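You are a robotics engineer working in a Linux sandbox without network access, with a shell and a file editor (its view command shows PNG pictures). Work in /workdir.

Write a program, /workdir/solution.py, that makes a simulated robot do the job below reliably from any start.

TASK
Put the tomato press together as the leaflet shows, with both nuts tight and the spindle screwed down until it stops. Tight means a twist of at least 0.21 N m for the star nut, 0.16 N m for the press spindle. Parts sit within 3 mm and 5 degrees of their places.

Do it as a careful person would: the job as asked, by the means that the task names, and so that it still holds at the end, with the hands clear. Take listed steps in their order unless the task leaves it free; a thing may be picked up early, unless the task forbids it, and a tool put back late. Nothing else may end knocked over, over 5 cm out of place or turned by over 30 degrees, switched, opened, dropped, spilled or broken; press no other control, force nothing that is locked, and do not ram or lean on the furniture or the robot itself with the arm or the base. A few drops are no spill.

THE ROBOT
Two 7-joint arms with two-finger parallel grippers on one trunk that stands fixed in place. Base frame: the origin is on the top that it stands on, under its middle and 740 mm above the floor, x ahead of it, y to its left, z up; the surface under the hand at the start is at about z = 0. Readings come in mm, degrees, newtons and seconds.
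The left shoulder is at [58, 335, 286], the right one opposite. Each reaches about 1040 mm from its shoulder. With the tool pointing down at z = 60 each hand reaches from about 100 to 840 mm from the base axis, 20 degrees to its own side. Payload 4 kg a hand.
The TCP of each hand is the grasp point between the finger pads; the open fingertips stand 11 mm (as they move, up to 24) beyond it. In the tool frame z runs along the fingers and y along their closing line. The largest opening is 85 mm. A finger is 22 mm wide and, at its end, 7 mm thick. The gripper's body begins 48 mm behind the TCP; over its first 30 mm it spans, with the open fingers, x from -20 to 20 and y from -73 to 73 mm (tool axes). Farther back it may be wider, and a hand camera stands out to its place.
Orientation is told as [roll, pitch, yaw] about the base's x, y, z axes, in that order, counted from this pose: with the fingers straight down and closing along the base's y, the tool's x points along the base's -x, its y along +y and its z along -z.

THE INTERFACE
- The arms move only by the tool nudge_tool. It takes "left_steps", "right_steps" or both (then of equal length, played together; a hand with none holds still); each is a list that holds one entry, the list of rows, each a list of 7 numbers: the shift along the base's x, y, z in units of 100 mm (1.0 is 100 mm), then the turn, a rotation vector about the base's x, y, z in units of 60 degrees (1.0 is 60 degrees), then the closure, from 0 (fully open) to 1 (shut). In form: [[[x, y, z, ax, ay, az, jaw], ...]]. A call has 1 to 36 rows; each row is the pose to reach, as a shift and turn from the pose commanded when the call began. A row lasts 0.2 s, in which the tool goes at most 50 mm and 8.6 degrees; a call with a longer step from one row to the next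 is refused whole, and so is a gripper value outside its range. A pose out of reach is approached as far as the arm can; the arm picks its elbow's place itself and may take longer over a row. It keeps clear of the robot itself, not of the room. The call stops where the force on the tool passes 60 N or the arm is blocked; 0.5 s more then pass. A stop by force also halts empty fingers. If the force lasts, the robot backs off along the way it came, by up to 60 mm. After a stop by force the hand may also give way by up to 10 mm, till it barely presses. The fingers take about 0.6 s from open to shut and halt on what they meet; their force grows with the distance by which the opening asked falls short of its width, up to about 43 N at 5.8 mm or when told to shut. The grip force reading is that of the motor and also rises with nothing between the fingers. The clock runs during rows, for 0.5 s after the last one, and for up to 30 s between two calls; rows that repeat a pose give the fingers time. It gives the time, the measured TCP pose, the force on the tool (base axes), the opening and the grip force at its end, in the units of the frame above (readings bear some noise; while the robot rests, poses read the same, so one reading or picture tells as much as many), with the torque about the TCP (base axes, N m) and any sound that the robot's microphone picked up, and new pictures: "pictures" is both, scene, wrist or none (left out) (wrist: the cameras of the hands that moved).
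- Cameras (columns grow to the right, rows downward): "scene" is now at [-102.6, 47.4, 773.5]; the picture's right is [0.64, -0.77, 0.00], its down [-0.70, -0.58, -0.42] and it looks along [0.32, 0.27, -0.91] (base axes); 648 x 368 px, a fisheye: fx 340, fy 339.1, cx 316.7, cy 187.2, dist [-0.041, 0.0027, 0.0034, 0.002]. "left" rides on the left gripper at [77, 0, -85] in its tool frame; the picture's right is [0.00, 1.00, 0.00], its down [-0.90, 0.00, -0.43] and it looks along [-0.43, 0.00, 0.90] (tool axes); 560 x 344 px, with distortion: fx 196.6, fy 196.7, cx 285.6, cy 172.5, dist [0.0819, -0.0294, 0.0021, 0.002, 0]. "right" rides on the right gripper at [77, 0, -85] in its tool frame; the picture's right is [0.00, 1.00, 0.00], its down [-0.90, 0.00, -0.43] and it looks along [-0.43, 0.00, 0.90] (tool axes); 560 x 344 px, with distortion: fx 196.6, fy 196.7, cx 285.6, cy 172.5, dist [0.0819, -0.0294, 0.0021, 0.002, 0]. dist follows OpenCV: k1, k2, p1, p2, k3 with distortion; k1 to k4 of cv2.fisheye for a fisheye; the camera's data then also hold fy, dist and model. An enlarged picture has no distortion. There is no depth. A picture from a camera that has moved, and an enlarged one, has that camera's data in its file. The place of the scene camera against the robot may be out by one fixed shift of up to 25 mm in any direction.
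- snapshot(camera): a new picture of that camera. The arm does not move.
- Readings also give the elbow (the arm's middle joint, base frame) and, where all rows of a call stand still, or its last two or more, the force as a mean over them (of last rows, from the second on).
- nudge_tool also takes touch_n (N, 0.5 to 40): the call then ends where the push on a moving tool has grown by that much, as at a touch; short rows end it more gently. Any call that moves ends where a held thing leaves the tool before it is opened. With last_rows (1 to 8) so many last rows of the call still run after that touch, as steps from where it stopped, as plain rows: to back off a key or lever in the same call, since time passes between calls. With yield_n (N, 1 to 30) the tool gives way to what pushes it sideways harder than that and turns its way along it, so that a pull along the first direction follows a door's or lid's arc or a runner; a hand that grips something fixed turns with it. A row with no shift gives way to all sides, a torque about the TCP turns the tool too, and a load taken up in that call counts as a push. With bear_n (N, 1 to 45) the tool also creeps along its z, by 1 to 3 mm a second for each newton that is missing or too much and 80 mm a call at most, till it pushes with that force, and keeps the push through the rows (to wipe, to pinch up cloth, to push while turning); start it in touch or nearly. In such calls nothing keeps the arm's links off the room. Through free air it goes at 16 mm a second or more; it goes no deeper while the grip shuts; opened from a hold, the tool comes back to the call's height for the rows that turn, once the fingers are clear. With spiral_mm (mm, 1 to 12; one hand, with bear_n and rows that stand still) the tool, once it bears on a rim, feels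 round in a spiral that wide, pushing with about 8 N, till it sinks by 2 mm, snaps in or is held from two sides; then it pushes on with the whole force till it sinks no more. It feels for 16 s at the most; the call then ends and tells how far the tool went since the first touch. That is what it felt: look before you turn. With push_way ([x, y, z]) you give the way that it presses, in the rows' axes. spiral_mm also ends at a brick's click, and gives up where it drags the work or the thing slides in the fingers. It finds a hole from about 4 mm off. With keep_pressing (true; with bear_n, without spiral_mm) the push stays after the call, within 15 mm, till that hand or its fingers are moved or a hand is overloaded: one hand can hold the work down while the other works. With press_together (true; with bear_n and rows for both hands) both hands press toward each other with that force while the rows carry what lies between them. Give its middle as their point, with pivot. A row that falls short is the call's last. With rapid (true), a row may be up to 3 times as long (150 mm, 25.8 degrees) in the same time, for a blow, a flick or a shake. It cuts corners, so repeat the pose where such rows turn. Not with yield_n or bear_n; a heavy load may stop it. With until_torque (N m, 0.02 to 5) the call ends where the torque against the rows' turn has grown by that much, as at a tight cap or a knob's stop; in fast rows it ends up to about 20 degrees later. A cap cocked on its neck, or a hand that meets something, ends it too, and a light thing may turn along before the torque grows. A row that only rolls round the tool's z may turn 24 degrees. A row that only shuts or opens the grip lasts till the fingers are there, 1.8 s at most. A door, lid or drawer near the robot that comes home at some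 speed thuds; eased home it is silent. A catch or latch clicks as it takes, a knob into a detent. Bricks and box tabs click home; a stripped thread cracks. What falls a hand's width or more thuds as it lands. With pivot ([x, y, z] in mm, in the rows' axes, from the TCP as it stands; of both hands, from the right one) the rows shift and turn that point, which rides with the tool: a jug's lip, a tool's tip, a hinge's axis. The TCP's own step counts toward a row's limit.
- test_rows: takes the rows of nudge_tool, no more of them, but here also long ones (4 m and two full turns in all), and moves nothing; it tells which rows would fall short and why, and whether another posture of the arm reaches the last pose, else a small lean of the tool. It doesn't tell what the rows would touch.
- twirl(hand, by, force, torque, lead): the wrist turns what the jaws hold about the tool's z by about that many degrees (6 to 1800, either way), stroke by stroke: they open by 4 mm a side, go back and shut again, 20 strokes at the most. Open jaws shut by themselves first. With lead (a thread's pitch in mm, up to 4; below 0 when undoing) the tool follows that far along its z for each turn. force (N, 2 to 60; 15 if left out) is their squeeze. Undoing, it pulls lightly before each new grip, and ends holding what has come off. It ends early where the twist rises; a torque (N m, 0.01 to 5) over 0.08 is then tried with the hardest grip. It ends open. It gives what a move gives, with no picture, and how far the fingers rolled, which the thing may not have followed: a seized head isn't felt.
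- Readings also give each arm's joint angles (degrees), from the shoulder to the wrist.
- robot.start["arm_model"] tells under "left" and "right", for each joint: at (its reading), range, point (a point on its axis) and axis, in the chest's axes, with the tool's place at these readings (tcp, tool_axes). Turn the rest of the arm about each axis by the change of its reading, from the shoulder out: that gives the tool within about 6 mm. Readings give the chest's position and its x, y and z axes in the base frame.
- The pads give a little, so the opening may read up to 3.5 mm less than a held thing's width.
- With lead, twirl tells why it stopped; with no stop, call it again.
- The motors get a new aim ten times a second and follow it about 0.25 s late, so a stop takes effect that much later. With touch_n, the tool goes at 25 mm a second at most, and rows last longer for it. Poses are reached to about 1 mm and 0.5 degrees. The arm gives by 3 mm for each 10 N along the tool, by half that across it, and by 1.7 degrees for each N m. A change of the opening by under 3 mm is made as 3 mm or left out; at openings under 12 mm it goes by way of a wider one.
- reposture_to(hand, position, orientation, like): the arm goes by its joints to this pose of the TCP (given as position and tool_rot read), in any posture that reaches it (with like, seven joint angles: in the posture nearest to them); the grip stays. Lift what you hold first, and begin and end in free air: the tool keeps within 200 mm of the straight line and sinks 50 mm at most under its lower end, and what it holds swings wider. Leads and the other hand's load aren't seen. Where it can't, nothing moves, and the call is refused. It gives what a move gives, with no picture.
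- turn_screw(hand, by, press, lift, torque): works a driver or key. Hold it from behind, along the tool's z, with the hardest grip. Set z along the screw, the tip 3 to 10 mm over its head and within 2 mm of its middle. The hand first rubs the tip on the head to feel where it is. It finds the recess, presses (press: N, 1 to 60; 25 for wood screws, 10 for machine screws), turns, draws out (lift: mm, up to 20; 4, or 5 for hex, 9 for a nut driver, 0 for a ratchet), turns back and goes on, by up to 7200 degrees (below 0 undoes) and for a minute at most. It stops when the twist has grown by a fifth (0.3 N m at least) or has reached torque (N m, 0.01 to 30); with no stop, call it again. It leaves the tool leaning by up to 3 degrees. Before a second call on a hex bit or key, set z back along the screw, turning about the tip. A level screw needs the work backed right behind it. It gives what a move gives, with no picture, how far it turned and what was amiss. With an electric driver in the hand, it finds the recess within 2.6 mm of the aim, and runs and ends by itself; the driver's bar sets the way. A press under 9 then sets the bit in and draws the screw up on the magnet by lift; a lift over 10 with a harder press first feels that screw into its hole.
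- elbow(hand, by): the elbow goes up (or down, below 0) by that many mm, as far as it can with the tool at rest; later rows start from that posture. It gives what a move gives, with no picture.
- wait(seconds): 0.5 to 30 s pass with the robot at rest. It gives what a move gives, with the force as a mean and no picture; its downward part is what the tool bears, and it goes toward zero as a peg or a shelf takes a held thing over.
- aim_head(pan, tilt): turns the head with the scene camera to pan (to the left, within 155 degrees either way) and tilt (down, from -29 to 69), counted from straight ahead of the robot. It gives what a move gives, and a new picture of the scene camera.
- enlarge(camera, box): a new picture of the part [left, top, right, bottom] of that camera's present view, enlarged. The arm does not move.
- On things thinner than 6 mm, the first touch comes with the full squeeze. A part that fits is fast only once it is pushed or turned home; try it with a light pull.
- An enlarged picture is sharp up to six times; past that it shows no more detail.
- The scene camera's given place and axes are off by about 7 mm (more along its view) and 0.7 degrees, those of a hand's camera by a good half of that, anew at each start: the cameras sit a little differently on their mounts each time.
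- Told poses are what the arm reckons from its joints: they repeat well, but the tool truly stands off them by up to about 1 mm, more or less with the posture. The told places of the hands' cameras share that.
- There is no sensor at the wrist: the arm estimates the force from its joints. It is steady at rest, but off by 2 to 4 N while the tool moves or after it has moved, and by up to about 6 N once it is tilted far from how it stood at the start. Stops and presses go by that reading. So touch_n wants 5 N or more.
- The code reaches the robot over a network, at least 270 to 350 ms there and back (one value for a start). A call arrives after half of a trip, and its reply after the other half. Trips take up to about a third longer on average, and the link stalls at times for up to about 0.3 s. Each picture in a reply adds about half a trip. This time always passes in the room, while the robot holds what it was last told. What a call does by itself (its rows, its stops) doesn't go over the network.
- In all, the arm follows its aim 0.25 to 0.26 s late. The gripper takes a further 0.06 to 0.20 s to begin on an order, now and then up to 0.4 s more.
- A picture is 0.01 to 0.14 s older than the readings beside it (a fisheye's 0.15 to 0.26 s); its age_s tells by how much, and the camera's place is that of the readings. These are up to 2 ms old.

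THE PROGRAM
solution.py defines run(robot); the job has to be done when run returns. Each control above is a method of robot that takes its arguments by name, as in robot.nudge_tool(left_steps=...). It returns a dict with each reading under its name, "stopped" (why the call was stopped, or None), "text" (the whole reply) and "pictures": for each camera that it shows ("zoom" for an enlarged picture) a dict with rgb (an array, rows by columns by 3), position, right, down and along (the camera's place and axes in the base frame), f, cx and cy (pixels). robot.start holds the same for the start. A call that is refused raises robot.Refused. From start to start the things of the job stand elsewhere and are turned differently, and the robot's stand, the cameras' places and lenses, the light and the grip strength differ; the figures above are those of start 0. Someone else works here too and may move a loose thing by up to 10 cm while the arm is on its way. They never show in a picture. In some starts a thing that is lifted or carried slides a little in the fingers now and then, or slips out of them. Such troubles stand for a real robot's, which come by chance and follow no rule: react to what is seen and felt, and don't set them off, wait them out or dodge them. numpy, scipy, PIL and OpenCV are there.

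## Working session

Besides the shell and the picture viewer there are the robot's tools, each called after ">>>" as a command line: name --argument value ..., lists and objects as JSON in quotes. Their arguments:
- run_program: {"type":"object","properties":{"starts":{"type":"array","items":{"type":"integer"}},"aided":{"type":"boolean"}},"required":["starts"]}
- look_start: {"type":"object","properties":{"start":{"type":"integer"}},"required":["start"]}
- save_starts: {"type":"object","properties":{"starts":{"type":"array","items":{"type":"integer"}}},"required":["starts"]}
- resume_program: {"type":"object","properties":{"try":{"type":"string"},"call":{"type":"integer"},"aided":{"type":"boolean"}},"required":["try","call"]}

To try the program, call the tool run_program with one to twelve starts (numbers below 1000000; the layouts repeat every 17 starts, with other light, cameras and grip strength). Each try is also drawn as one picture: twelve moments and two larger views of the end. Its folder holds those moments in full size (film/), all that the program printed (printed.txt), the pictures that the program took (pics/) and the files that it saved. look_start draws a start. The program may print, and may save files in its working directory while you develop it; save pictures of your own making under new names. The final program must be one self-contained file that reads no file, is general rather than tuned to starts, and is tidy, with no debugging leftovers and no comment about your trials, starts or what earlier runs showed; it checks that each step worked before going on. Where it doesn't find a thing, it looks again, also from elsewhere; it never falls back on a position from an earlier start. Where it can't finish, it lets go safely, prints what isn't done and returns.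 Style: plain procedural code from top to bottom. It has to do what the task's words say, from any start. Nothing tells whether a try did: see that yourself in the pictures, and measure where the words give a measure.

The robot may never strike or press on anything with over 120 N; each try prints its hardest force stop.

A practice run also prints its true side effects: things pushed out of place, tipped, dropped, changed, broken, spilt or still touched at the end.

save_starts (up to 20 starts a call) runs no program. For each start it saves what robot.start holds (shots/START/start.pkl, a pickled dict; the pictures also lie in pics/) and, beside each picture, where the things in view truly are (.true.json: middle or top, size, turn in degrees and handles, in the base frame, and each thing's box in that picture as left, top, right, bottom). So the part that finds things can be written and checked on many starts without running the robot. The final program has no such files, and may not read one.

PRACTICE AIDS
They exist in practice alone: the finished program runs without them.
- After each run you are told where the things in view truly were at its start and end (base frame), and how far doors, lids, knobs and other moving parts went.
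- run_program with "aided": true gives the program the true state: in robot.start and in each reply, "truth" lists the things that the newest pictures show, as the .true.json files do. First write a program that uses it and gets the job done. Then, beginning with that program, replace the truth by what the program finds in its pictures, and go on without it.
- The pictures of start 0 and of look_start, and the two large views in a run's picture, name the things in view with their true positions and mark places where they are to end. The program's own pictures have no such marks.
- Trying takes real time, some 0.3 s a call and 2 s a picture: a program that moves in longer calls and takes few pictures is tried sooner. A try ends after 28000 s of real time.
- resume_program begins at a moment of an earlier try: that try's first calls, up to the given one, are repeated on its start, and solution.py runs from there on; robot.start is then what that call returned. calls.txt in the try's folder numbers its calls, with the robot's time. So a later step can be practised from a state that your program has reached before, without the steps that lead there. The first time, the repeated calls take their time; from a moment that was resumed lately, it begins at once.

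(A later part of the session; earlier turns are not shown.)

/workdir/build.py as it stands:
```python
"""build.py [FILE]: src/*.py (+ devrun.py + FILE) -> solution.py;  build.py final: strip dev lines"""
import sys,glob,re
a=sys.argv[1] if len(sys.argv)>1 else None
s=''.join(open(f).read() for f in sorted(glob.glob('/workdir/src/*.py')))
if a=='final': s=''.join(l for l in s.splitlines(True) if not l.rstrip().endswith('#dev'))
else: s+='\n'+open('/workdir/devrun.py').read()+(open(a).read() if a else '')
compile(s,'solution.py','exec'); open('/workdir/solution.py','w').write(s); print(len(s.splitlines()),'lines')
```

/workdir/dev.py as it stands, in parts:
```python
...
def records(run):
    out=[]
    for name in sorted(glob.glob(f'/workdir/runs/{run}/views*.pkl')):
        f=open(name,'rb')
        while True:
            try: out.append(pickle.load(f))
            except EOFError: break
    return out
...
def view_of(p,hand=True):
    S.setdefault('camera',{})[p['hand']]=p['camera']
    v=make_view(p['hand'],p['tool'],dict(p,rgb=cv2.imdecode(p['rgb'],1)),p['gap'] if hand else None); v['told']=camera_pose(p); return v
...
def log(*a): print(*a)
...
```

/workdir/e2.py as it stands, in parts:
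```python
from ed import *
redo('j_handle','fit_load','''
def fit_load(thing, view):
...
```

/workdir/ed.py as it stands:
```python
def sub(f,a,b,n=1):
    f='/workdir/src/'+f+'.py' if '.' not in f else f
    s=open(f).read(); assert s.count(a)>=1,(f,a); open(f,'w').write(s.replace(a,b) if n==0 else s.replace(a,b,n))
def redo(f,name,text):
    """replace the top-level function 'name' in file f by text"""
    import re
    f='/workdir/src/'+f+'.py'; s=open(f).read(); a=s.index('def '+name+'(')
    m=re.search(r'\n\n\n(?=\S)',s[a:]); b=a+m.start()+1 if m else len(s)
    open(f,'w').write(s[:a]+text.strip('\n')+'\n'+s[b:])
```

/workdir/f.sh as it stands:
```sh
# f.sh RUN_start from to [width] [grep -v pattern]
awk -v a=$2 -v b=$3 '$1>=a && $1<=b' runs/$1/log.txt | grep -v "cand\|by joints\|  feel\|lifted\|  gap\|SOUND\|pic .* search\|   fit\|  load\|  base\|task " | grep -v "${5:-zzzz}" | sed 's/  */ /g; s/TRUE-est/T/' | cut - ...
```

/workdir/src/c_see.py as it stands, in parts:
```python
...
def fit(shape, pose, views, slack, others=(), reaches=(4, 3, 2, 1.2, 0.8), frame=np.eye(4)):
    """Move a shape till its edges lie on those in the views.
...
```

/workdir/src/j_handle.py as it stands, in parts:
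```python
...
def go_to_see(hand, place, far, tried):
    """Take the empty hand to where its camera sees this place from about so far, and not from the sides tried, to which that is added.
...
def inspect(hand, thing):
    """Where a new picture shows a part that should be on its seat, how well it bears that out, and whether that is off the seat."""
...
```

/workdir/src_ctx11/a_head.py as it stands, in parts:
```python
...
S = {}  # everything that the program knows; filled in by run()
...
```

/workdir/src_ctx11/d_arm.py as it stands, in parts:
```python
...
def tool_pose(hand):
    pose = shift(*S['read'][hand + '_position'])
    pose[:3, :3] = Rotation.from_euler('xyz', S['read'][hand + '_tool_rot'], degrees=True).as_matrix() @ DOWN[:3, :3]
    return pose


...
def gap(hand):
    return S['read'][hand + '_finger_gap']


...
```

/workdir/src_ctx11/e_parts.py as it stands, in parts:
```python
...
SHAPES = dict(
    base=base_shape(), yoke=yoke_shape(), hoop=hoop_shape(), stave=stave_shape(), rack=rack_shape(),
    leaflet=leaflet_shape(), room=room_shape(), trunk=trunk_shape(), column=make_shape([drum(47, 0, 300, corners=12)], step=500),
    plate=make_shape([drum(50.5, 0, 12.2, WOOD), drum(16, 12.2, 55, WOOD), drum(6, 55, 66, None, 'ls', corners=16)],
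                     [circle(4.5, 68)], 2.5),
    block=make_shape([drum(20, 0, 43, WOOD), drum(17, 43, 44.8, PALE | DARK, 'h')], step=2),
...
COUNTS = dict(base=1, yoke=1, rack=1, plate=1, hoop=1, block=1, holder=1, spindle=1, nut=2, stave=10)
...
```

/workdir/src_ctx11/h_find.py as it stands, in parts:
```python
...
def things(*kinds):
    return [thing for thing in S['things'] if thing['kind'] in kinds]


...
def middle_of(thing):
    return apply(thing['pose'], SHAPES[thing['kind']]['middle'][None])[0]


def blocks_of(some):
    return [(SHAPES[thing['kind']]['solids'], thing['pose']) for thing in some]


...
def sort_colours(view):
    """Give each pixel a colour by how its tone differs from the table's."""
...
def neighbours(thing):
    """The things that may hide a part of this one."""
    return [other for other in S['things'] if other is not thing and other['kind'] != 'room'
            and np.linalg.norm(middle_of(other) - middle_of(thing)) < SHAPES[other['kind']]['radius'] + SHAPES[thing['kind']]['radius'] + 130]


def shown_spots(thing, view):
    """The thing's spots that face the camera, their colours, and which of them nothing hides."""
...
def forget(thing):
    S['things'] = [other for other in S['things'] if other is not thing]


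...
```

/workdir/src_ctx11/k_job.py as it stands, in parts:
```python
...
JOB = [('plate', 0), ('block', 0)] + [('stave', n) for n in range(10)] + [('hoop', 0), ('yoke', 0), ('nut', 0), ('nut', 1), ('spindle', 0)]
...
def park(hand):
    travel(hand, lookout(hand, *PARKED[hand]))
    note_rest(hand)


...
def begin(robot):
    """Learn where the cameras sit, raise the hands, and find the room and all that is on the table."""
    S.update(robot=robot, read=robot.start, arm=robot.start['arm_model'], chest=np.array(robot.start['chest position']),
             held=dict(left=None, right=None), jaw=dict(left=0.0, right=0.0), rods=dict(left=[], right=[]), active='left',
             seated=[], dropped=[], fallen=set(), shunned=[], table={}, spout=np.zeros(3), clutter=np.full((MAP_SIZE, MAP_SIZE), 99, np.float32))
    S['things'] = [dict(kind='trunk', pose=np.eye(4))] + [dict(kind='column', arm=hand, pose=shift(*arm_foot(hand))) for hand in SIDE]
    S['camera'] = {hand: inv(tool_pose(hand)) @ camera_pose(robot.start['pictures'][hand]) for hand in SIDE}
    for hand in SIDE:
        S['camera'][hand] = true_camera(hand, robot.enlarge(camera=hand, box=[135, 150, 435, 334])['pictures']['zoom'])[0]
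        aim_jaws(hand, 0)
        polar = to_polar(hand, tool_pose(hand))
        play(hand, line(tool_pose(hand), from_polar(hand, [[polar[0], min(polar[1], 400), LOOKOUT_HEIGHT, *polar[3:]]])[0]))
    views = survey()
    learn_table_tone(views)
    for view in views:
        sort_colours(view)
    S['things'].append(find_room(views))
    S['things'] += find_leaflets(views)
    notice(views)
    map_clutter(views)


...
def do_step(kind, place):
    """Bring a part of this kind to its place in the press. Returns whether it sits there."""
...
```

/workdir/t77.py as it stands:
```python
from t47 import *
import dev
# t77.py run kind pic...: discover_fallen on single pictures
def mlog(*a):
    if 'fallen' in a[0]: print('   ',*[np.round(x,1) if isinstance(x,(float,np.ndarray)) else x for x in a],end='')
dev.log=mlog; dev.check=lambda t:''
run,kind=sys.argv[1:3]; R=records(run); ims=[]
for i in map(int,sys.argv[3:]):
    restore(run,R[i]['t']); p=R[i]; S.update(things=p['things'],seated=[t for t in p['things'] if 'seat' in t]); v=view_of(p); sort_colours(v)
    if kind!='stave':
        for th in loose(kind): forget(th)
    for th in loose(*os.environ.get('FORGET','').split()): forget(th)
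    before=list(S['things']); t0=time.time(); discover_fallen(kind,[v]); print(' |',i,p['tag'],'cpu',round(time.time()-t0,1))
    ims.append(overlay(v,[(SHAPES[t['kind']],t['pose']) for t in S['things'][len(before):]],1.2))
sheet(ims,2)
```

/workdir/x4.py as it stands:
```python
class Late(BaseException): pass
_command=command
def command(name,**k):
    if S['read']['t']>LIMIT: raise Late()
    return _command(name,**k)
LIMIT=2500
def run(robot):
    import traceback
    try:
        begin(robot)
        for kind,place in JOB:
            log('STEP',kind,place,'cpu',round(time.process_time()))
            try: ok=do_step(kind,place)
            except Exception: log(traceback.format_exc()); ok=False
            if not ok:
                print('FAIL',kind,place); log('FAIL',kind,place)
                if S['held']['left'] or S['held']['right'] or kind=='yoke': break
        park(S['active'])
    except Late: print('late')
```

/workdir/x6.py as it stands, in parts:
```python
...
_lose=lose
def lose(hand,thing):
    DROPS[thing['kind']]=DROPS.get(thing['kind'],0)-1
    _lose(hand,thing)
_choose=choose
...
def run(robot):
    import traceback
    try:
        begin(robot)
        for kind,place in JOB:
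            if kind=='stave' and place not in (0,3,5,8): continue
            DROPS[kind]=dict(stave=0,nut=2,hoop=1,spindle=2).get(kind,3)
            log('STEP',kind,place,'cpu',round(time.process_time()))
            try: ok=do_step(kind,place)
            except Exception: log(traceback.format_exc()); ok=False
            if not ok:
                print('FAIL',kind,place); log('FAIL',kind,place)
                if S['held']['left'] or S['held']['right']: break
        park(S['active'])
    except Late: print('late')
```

```bash
cd /workdir; cat > t87.py <<'E'
from dev import *
# t87.py run name: when the truth of a thing changes
last=None
for i,p in enumerate(records(sys.argv[1])):
    c=[t for t in p['truth'] or [] if sys.argv[2] in t['name']]
    if c and (last is None or np.linalg.norm(np.array(c[0]['centre'])-last)>float(os.environ.get('D',3))):
        last=np.array(c[0]['centre']); print(i,'t%.0f'%p['t'],p['tag'],last,'tilt',c[0]['tilt'],end=' | ')
print()
E
python3 t87.py 023_start112 block; python3 t87.py 023_start112 base;  python3 t87.py 023_start110 block; python3 t87.py 023_start114 yoke; sh f.sh 023_start116 1000 3000 130 'pic ' | sed -n '/STEP nut 0/,/STEP spindle/p' | head -40
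```

```text
0 t12 survey [387.  99.  23.] tilt 0 | 23 t167 hunt [421.  63.  20.] tilt 90 | 27 t225 examine [433.  74.  20.] tilt 90 | 30 t246 hunt [287. 197.  20.] tilt 90 | 35 t283 check_load [500. 159. 147.] tilt 90 | 37 t286 check_load [500. 160.  38.] tilt 90 | 38 t311 examine [501. 159.  20.] tilt 90 | 40 t328 hunt [490. 200.  20.] tilt 90 | 44 t358 check_load [487. 127. 151.] tilt 0 | 46 t363 check_load [487. 127.  41.] tilt 0 | 47 t372 examine [481. 123.  23.] tilt 0 | 49 t399 check_load [202. 593. 146.] tilt 1 | 51 t403 check_load [203. 595. 118.] tilt 1 | 53 t410 inspect [202. 594.  98.] tilt 0 | 165 t1118 locate_press [184. 620.  85.] tilt 66 | 241 t2162 locate_press [180. 618.  81.] tilt 73 | 253 t2392 locate_press [176. 615.  78.] tilt 76 | 
0 t12 survey [193. 593.  56.] tilt 0 | 
0 t13 survey [523. 144.  23.] tilt 0 | 24 t154 locate_press [455. 410.  23.] tilt 180 | 31 t208 hunt [603. 152.  20.] tilt 90 | 35 t236 hunt [ 1373.  1607. -1470.] tilt 90 | 36 t239 hunt [ 1766.  2263. -1470.] tilt 90 | 37 t244 hunt [ 2000.  2655. -1470.] tilt 90 | 
0 t13 survey [355. 870.  32.] tilt 0 | 127 t786 hunt [382. 772.  18.] tilt 81 | 131 t842 hunt [368. 766.  15.] tilt 87 | 135 t900 check_load [ 87. 765. 127.] tilt 87 | 137 t904 check_load [ 85. 767.  28.] tilt 86 | 138 t914 examine [ 85. 768.  15.] tilt 87 | 139 t917 examine [ 44. 821.  15.] tilt 87 | 143 t983 examine [ 38. 804.  15.] tilt 87 | 146 t1022 hunt [ 20. 812.  32.] tilt 180 | 150 t1077 check_load [ 27. 699. 135.] tilt 105 | 152 t1081 check_load [ 28. 698.  24.] tilt 107 | 153 t1091 examine [ 23. 698.  15.] tilt 87 | 157 t1143 hunt [-639.  324. -725.] tilt 87 | 
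1006 STEP nut 0 cpu 198
1012 pick nut left [ 4.9 465.4 11. ] aim 1 lean 36.0 open 40 T [418.1 -19.4 0. ] yaw -41.0 tilt 0 z [0.0, 22.0]
1019 TEST DROP nut [ 0.5 480.7 65.8] lean 36.0
1020 lost nut 0.0
1025 fallen nut [-20.4 462.5 14.3] 90.0 0.62 0.16 T [443.4 -16.5 -3.3] yaw -41.0 tilt 0 z [0.0, 22.0]
1028 TEST PUSH
1037 drag [-17.7 462.3 14.3] [ 14.1 -14.1 0. ] lean 40.0 open 2 T [440.7 -16.3 -3.3] yaw -41.0 tilt 0 z [0.0, 22.0]
1043 dragged [ 16.9 -16.4 0.5] [ 0.9 -0.4 -0.4] None
1044 fallen nut [-15.7 450.6 13.7] 54.0 0.78 0.32 T [438.7 -4.6 -2.7] yaw -41.0 tilt 0 z [0.0, 22.0]
1056 fallen nut [-14.9 447.2 14.3] 90.0 0.66 0.22 T [437.9 -1.2 -3.3] yaw -41.0 tilt 0 z [0.0, 22.0]
1056 pick nut left [ -8.6 445.8 14.3] aim 1 lean 45.0 open 40 T [ 4.316e+02 2.000e-01 -3.300e+00] yaw -41.0 tilt 0 z [0.0, 22.0]
1068 TEST DROP nut [-24.3 449.8 153.8] lean 45.0
1070 lost nut 0.0
1074 gone holder [347.7 239.3 17.5] shown 1.00 own 0.26 bare 0.53
1074 fallen nut [171.3 553.6 15.3] 137.2 0.62 0.19 T [ 251.7 -107.6 -4.3] yaw -41.0 tilt 0 z [0.0, 22.0]
1097 ghost nut [171.3 553.6 15.3] 4
1115 fallen nut [-41.2 52.3 130.2] 87.7 0.65 0.27 T [ 464.2 393.7 -119.2] yaw -41.0 tilt 0 z [0.0, 22.0]
1147 ghost nut [-41.2 52.3 130.2] 4
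1152 fallen nut [423.2 444.8 11. ] 0.0 0.67 0.21 T [-0.2 1.2 -0. ] yaw -41.0 tilt 0 z [0.0, 22.0]
1160 pick nut left [422.5 445.2 11. ] aim None lean 0.0 open 40 T [0.5 0.8 0. ] yaw -41.0 tilt 0 z [0.0, 22.0]
1181 seat height [ 0.6 -0.2]
1206 twirl fingers rolled: 400.0 | strokes: 3 [ 0.2 -0.6 141.2] [-62.9 11.6 -37.3 133.8 11.6 37.6 117.2] T [ 1.2 -0.6 9.7] yaw -36
1239 twirl fingers rolled: 400.0 | strokes: 3 [ 0.3 -0.6 133.1] [-65.6 13.7 -41.1 134.7 15.3 35.8 118.1] T [ 1.2 -0.6 9.7] yaw -36
1272 twirl fingers rolled: 400.0 | strokes: 3 [ -0.2 -0.5 132.7] [-64.8 13.7 -40.6 134.7 15.8 35.9 117.3] T [ 1.2 -0.6 9.7] yaw -3
1305 twirl fingers rolled: 400.0 | strokes: 3 [-1.000e-01 -4.000e-01 1.334e+02] [-65.2 13.7 -41.1 134.6 15.8 36. 117.6] T [ 1.2 -0
1338 twirl fingers rolled: 400.0 | strokes: 3 [ -0.4 -0.4 133.1] [-64.8 13.7 -40.4 134.6 15.5 35.9 117.9] T [ 1.2 -0.6 9.7] yaw -3
1372 STOPPED twirl the twist at the wrist rose to the torque asked for
1372 twirl fingers rolled: 172.0 | strokes: 4 | stopped: the twist at the wrist rose to the torque asked for [-1.000e-01 -1.000e+0
1389 STOPPED twirl the twist at the wrist rose to the torque asked for
1389 twirl fingers rolled: 11.0 | strokes: 2 | stopped: the twist at the wrist rose to the torque asked for [ -0.3 -0.4 134.9] [-2
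1392 sits [-0.2 0.2 -0. ] 0.1 support 0.90 T [-0.9 1.4 0.6] yaw -58.0 tilt 0 z [100.0, 122.0]
1392 STEP nut 1 cpu 227
1399 new holder score 0.42
1466 fallen nut [206.7 766.6 14.3] 90.0 0.60 0.15 T [ 69.3 -311.6 96.7] yaw -58.0 tilt 0 z [100.0, 122.0]
1487 pick stave left [235.6 785.9 31.6] aim 1 lean 33.4 open 43 T [ 0.4 0.1 -0.6] yaw 9.0 tilt 90 z [26.0, 36.0]
1518 gone nut [207.3 769.3 14.3] shown 0.40 own 0.00 bare 0.67
1622 fallen nut [450.5 266.6 45.6] 120.6 0.60 0.15 T [-174.5 188.4 65.4] yaw -58.0 tilt 0 z [100.0, 122.0]
1644 ghost nut [450.5 266.6 45.6] 4
1648 FAIL nut 1
1648 STEP spindle 0 cpu 330
```

```bash
cd /workdir; cat > tt.py <<'E'
from dev import *
import dev
for d in sorted(glob.glob('runs/02[123]_*')):
    run=d[5:]; out=[]
    R=records(run)
    for i,p in enumerate(R):
        if p['tag'] in('inspect',):
            S['things']=p['things']; S['table']=p['table']
            for t in S['things']: t.pop('bounds',None)
            seated=[t['kind'] for t in p['things'] if 'seat' in t]
            if 'hoop' in seated and 'block' in seated:
                b=[t for t in p['things'] if t['kind']=='block' and 'seat' in t][0]
                v=view_of(p); sort_colours(v)
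                pts,col,shown=shown_spots(b,v)
                pose,sup=fit(SHAPES['block'],b['pose'],[v],[2,2,2,1,1,0],blocks_of(neighbours(b)))
                if shown.mean()>0.05: out.append('%s%.2f/%.2f'%('y' if 'yoke' not in seated else 's',sup,shown.mean()))
    print(run[4:],' '.join(out))
E
python3 tt.py
```

```text
start85 
start89 y0.79/0.08
start91 s0.88/0.40
start92 s0.93/0.18
start96 s0.79/0.21
start97 s0.83/0.26 s0.82/0.22
start100 
start101 y0.85/0.07
start102 
start103 y0.54/1.00
start104 
start105 s0.76/0.06
start106 y0.42/0.20
start107 y0.69/0.12 s0.91/0.24
start108 
start109 y0.31/1.00 s0.88/0.16
start110 
start111 y0.74/0.11 s0.81/0.28
start112 y0.77/1.00 y0.28/1.00 s0.27/0.22 s0.41/0.42
start113 y0.74/0.15 s0.93/0.21
start114 
start115 y0.70/0.15 s0.85/0.11
start116 y0.72/0.08 s0.83/0.35
start117 s0.84/0.19
```

```bash
cd /workdir; grep -n "lose(" src/*.py x*.py mock.py t34.py | cut -c1-120; cat > /tmp/e.py <<'E'
from ed import *
redo('j_handle','lose','''def lose(hand, thing, place=None):
    """Note that a part has fallen near this place, or else near the hand, and has to be found anew."""
    log('  lost', thing['kind'], gap(hand))  #dev
    place = tool_pose(hand)[:3, 3] if place is None else place
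    forget(thing)
    S['fallen'].add(thing['kind'])
    S['dropped'].append((hand, thing['kind'], place))
    S['struck'] |= any(np.linalg.norm((middle_of(base) - place)[:2]) < 110 + SHAPES[thing['kind']]['radius'] for base in things('base'))
''')
sub('k_job',"fallen=set(), shunned=[],","fallen=set(), struck=False, shunned=[],")
redo('k_job','run','''def mind_block():
    """After a fall on the press, see whether the thrust block is still on its pin and put it back if not. Returns whether all is well."""
    hand, tried = S['active'], []
    block = next((thing for thing in things('block') if 'seat' in thing and S['struck']), None)
    S['struck'] = False
    while block and len(tried) < 3 and go_to_see(hand, middle_of(block), 260, tried):
        _, support, astray = inspect(hand, block)
        if support > 0.5 and not astray:
            return True
    if not tried:
        return True
    S['seated'] = [thing for thing in S['seated'] if thing is not block]
    lose(hand, block, middle_of(block))
    return do_step('block', 0)


def report():
    """Print what is left undone."""
    for kind in dict(JOB):
        seated = [thing for thing in S['seated'] if thing['kind'] == kind]
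        if len(seated) < COUNTS[kind]:
            print('Not done: %s, %d of %d in the press.' % (kind, len(seated), COUNTS[kind]))
        if any(thing['slack'] for thing in seated):
            print('Not done: %s on its thread, but not surely tight.' % kind)


def run(robot):
    begin(robot)
    for kind, place in JOB:
        log('STEP', kind, place)  #dev
        if not do_step(kind, place) or not mind_block():
            break
    park(S['active'])
    report()
''')
E
PYTHONPATH=/workdir python3 /tmp/e.py; sed -i 's/ok=do_step(kind,place)$/ok=do_step(kind,place) and mind_block()/' x4.py x6.py; sed -i 's/^def lose(hand,thing):/def lose(hand,thing,*a):/; s/_lose(hand,thing)$/_lose(hand,thing,*a)/' x6.py; sed -i "s/^        park(S\['active'\])$/        park(S['active']); report()/" x4.py; grep -n "struck\|fallen=set" t47.py mock.py t34.py t8*.py t77.py | cut -c1-140; tail -12 x4.py; cat t34.py | head -40
```

```text
src/j_handle.py:112:            lose(hand, thing)
src/j_handle.py:119:def lose(hand, thing):
src/j_handle.py:130:        lose(hand, S['held'][hand])
src/j_handle.py:222:        lose(hand, thing)
src/j_handle.py:386:        lose(hand, thing)
x6.py:37:def lose(hand,thing):
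x6.py:39:    _lose(hand,thing)
t47.py:6:    S.update(things=p['things'],table=p['table'],seated=[t for t in p['things'] if 'seat' in t],shunned=[],rods=dict(left=[],right=
mock.py:62:    S.update(robot=Robot(),jaw=dict(left=1.,right=1.),shunned=[],dropped=[],fallen=set(),active='left')
    import traceback
    try:
        begin(robot)
        for kind,place in JOB:
            log('STEP',kind,place,'cpu',round(time.process_time()))
            try: ok=do_step(kind,place) and mind_block()
            except Exception: log(traceback.format_exc()); ok=False
            if not ok:
                print('FAIL',kind,place); log('FAIL',kind,place)
                if S['held']['left'] or S['held']['right'] or kind=='yoke': break
        park(S['active']); report()
    except Late: print('late')
from mock import *
def sim(s,verbose=False):
    start(s,verbose); out=[]; t0=time.time()
    for kind,place in JOB:
        t=M['t']; M['notes']=[]
        if verbose: print('STEP',kind,place)
        M['stop']=None; ok=do_step(kind,place)
        out.append(f"{kind[:2]}{M['t']-t:.0f}"+('' if M['notes'] in (['sL1','sL'],[kind[0]+'L']) else ''.join('/'+n for n in M['notes']))+('' if ok else 'FAIL'+str([middle_of(t).round().astype(int).tolist() for t in things(kind) if 'seat' not in t][:2])+('HELD' if S['held']['left'] or S['held']['right'] else '')))
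        if not ok:
            th=S['held']['left'] or S['held']['right'] or (loose(kind) or [None])[0]; S['held']=dict(left=None,right=None)
            if th: th.update(hand=None,seat=seats_for(kind,place)[0]); S['seated'].append(th); follow_base()
    print(s,'cpu',round(time.time()-t0),'t',round(M['t']),'rep',M.pop('nrep',0),' '.join(out),flush=True)
for s in [int(a) for a in sys.argv[1:]]: sim(s,len(sys.argv)==2)
```

```bash
cd /workdir; sed -i 's/fallen=set(),active/fallen=set(),struck=False,active/' mock.py; sed -i 's/S.update(things=p\[.things.\],table/S.update(struck=False,things=p["things"],table/' t47.py; timeout 500 python3 t34.py 3 10 | cut -c1-250; python3 build.py x4.py; python3 -c "import ast;ast.parse(open('solution.py').read())"; rm -rf src_ctx12; cp -r src src_ctx12
```

```text
3 cpu 18 t 1276 rep 27 pl71/pR1/pL bl23 st33 st56 st54 st78/sL2/sL1/sL st63 st76/sL2/sL1/sL st77/sL2/sL1/sL st54 st129/yL1/sL2/sL1/sL st82/drag/sL1/sL ho26 yo27 nu138/nL1/nL nu110 sp139
10 cpu 13 t 1022 rep 19 pl31 bl28 st37 st27 st27 st27 st29 st55 st75/sL2/sL1/sL st54 st57 st72/drag/sL1/sL ho48/hL1/hL yo27 nu111 nu121 sp158
2518 lines
```

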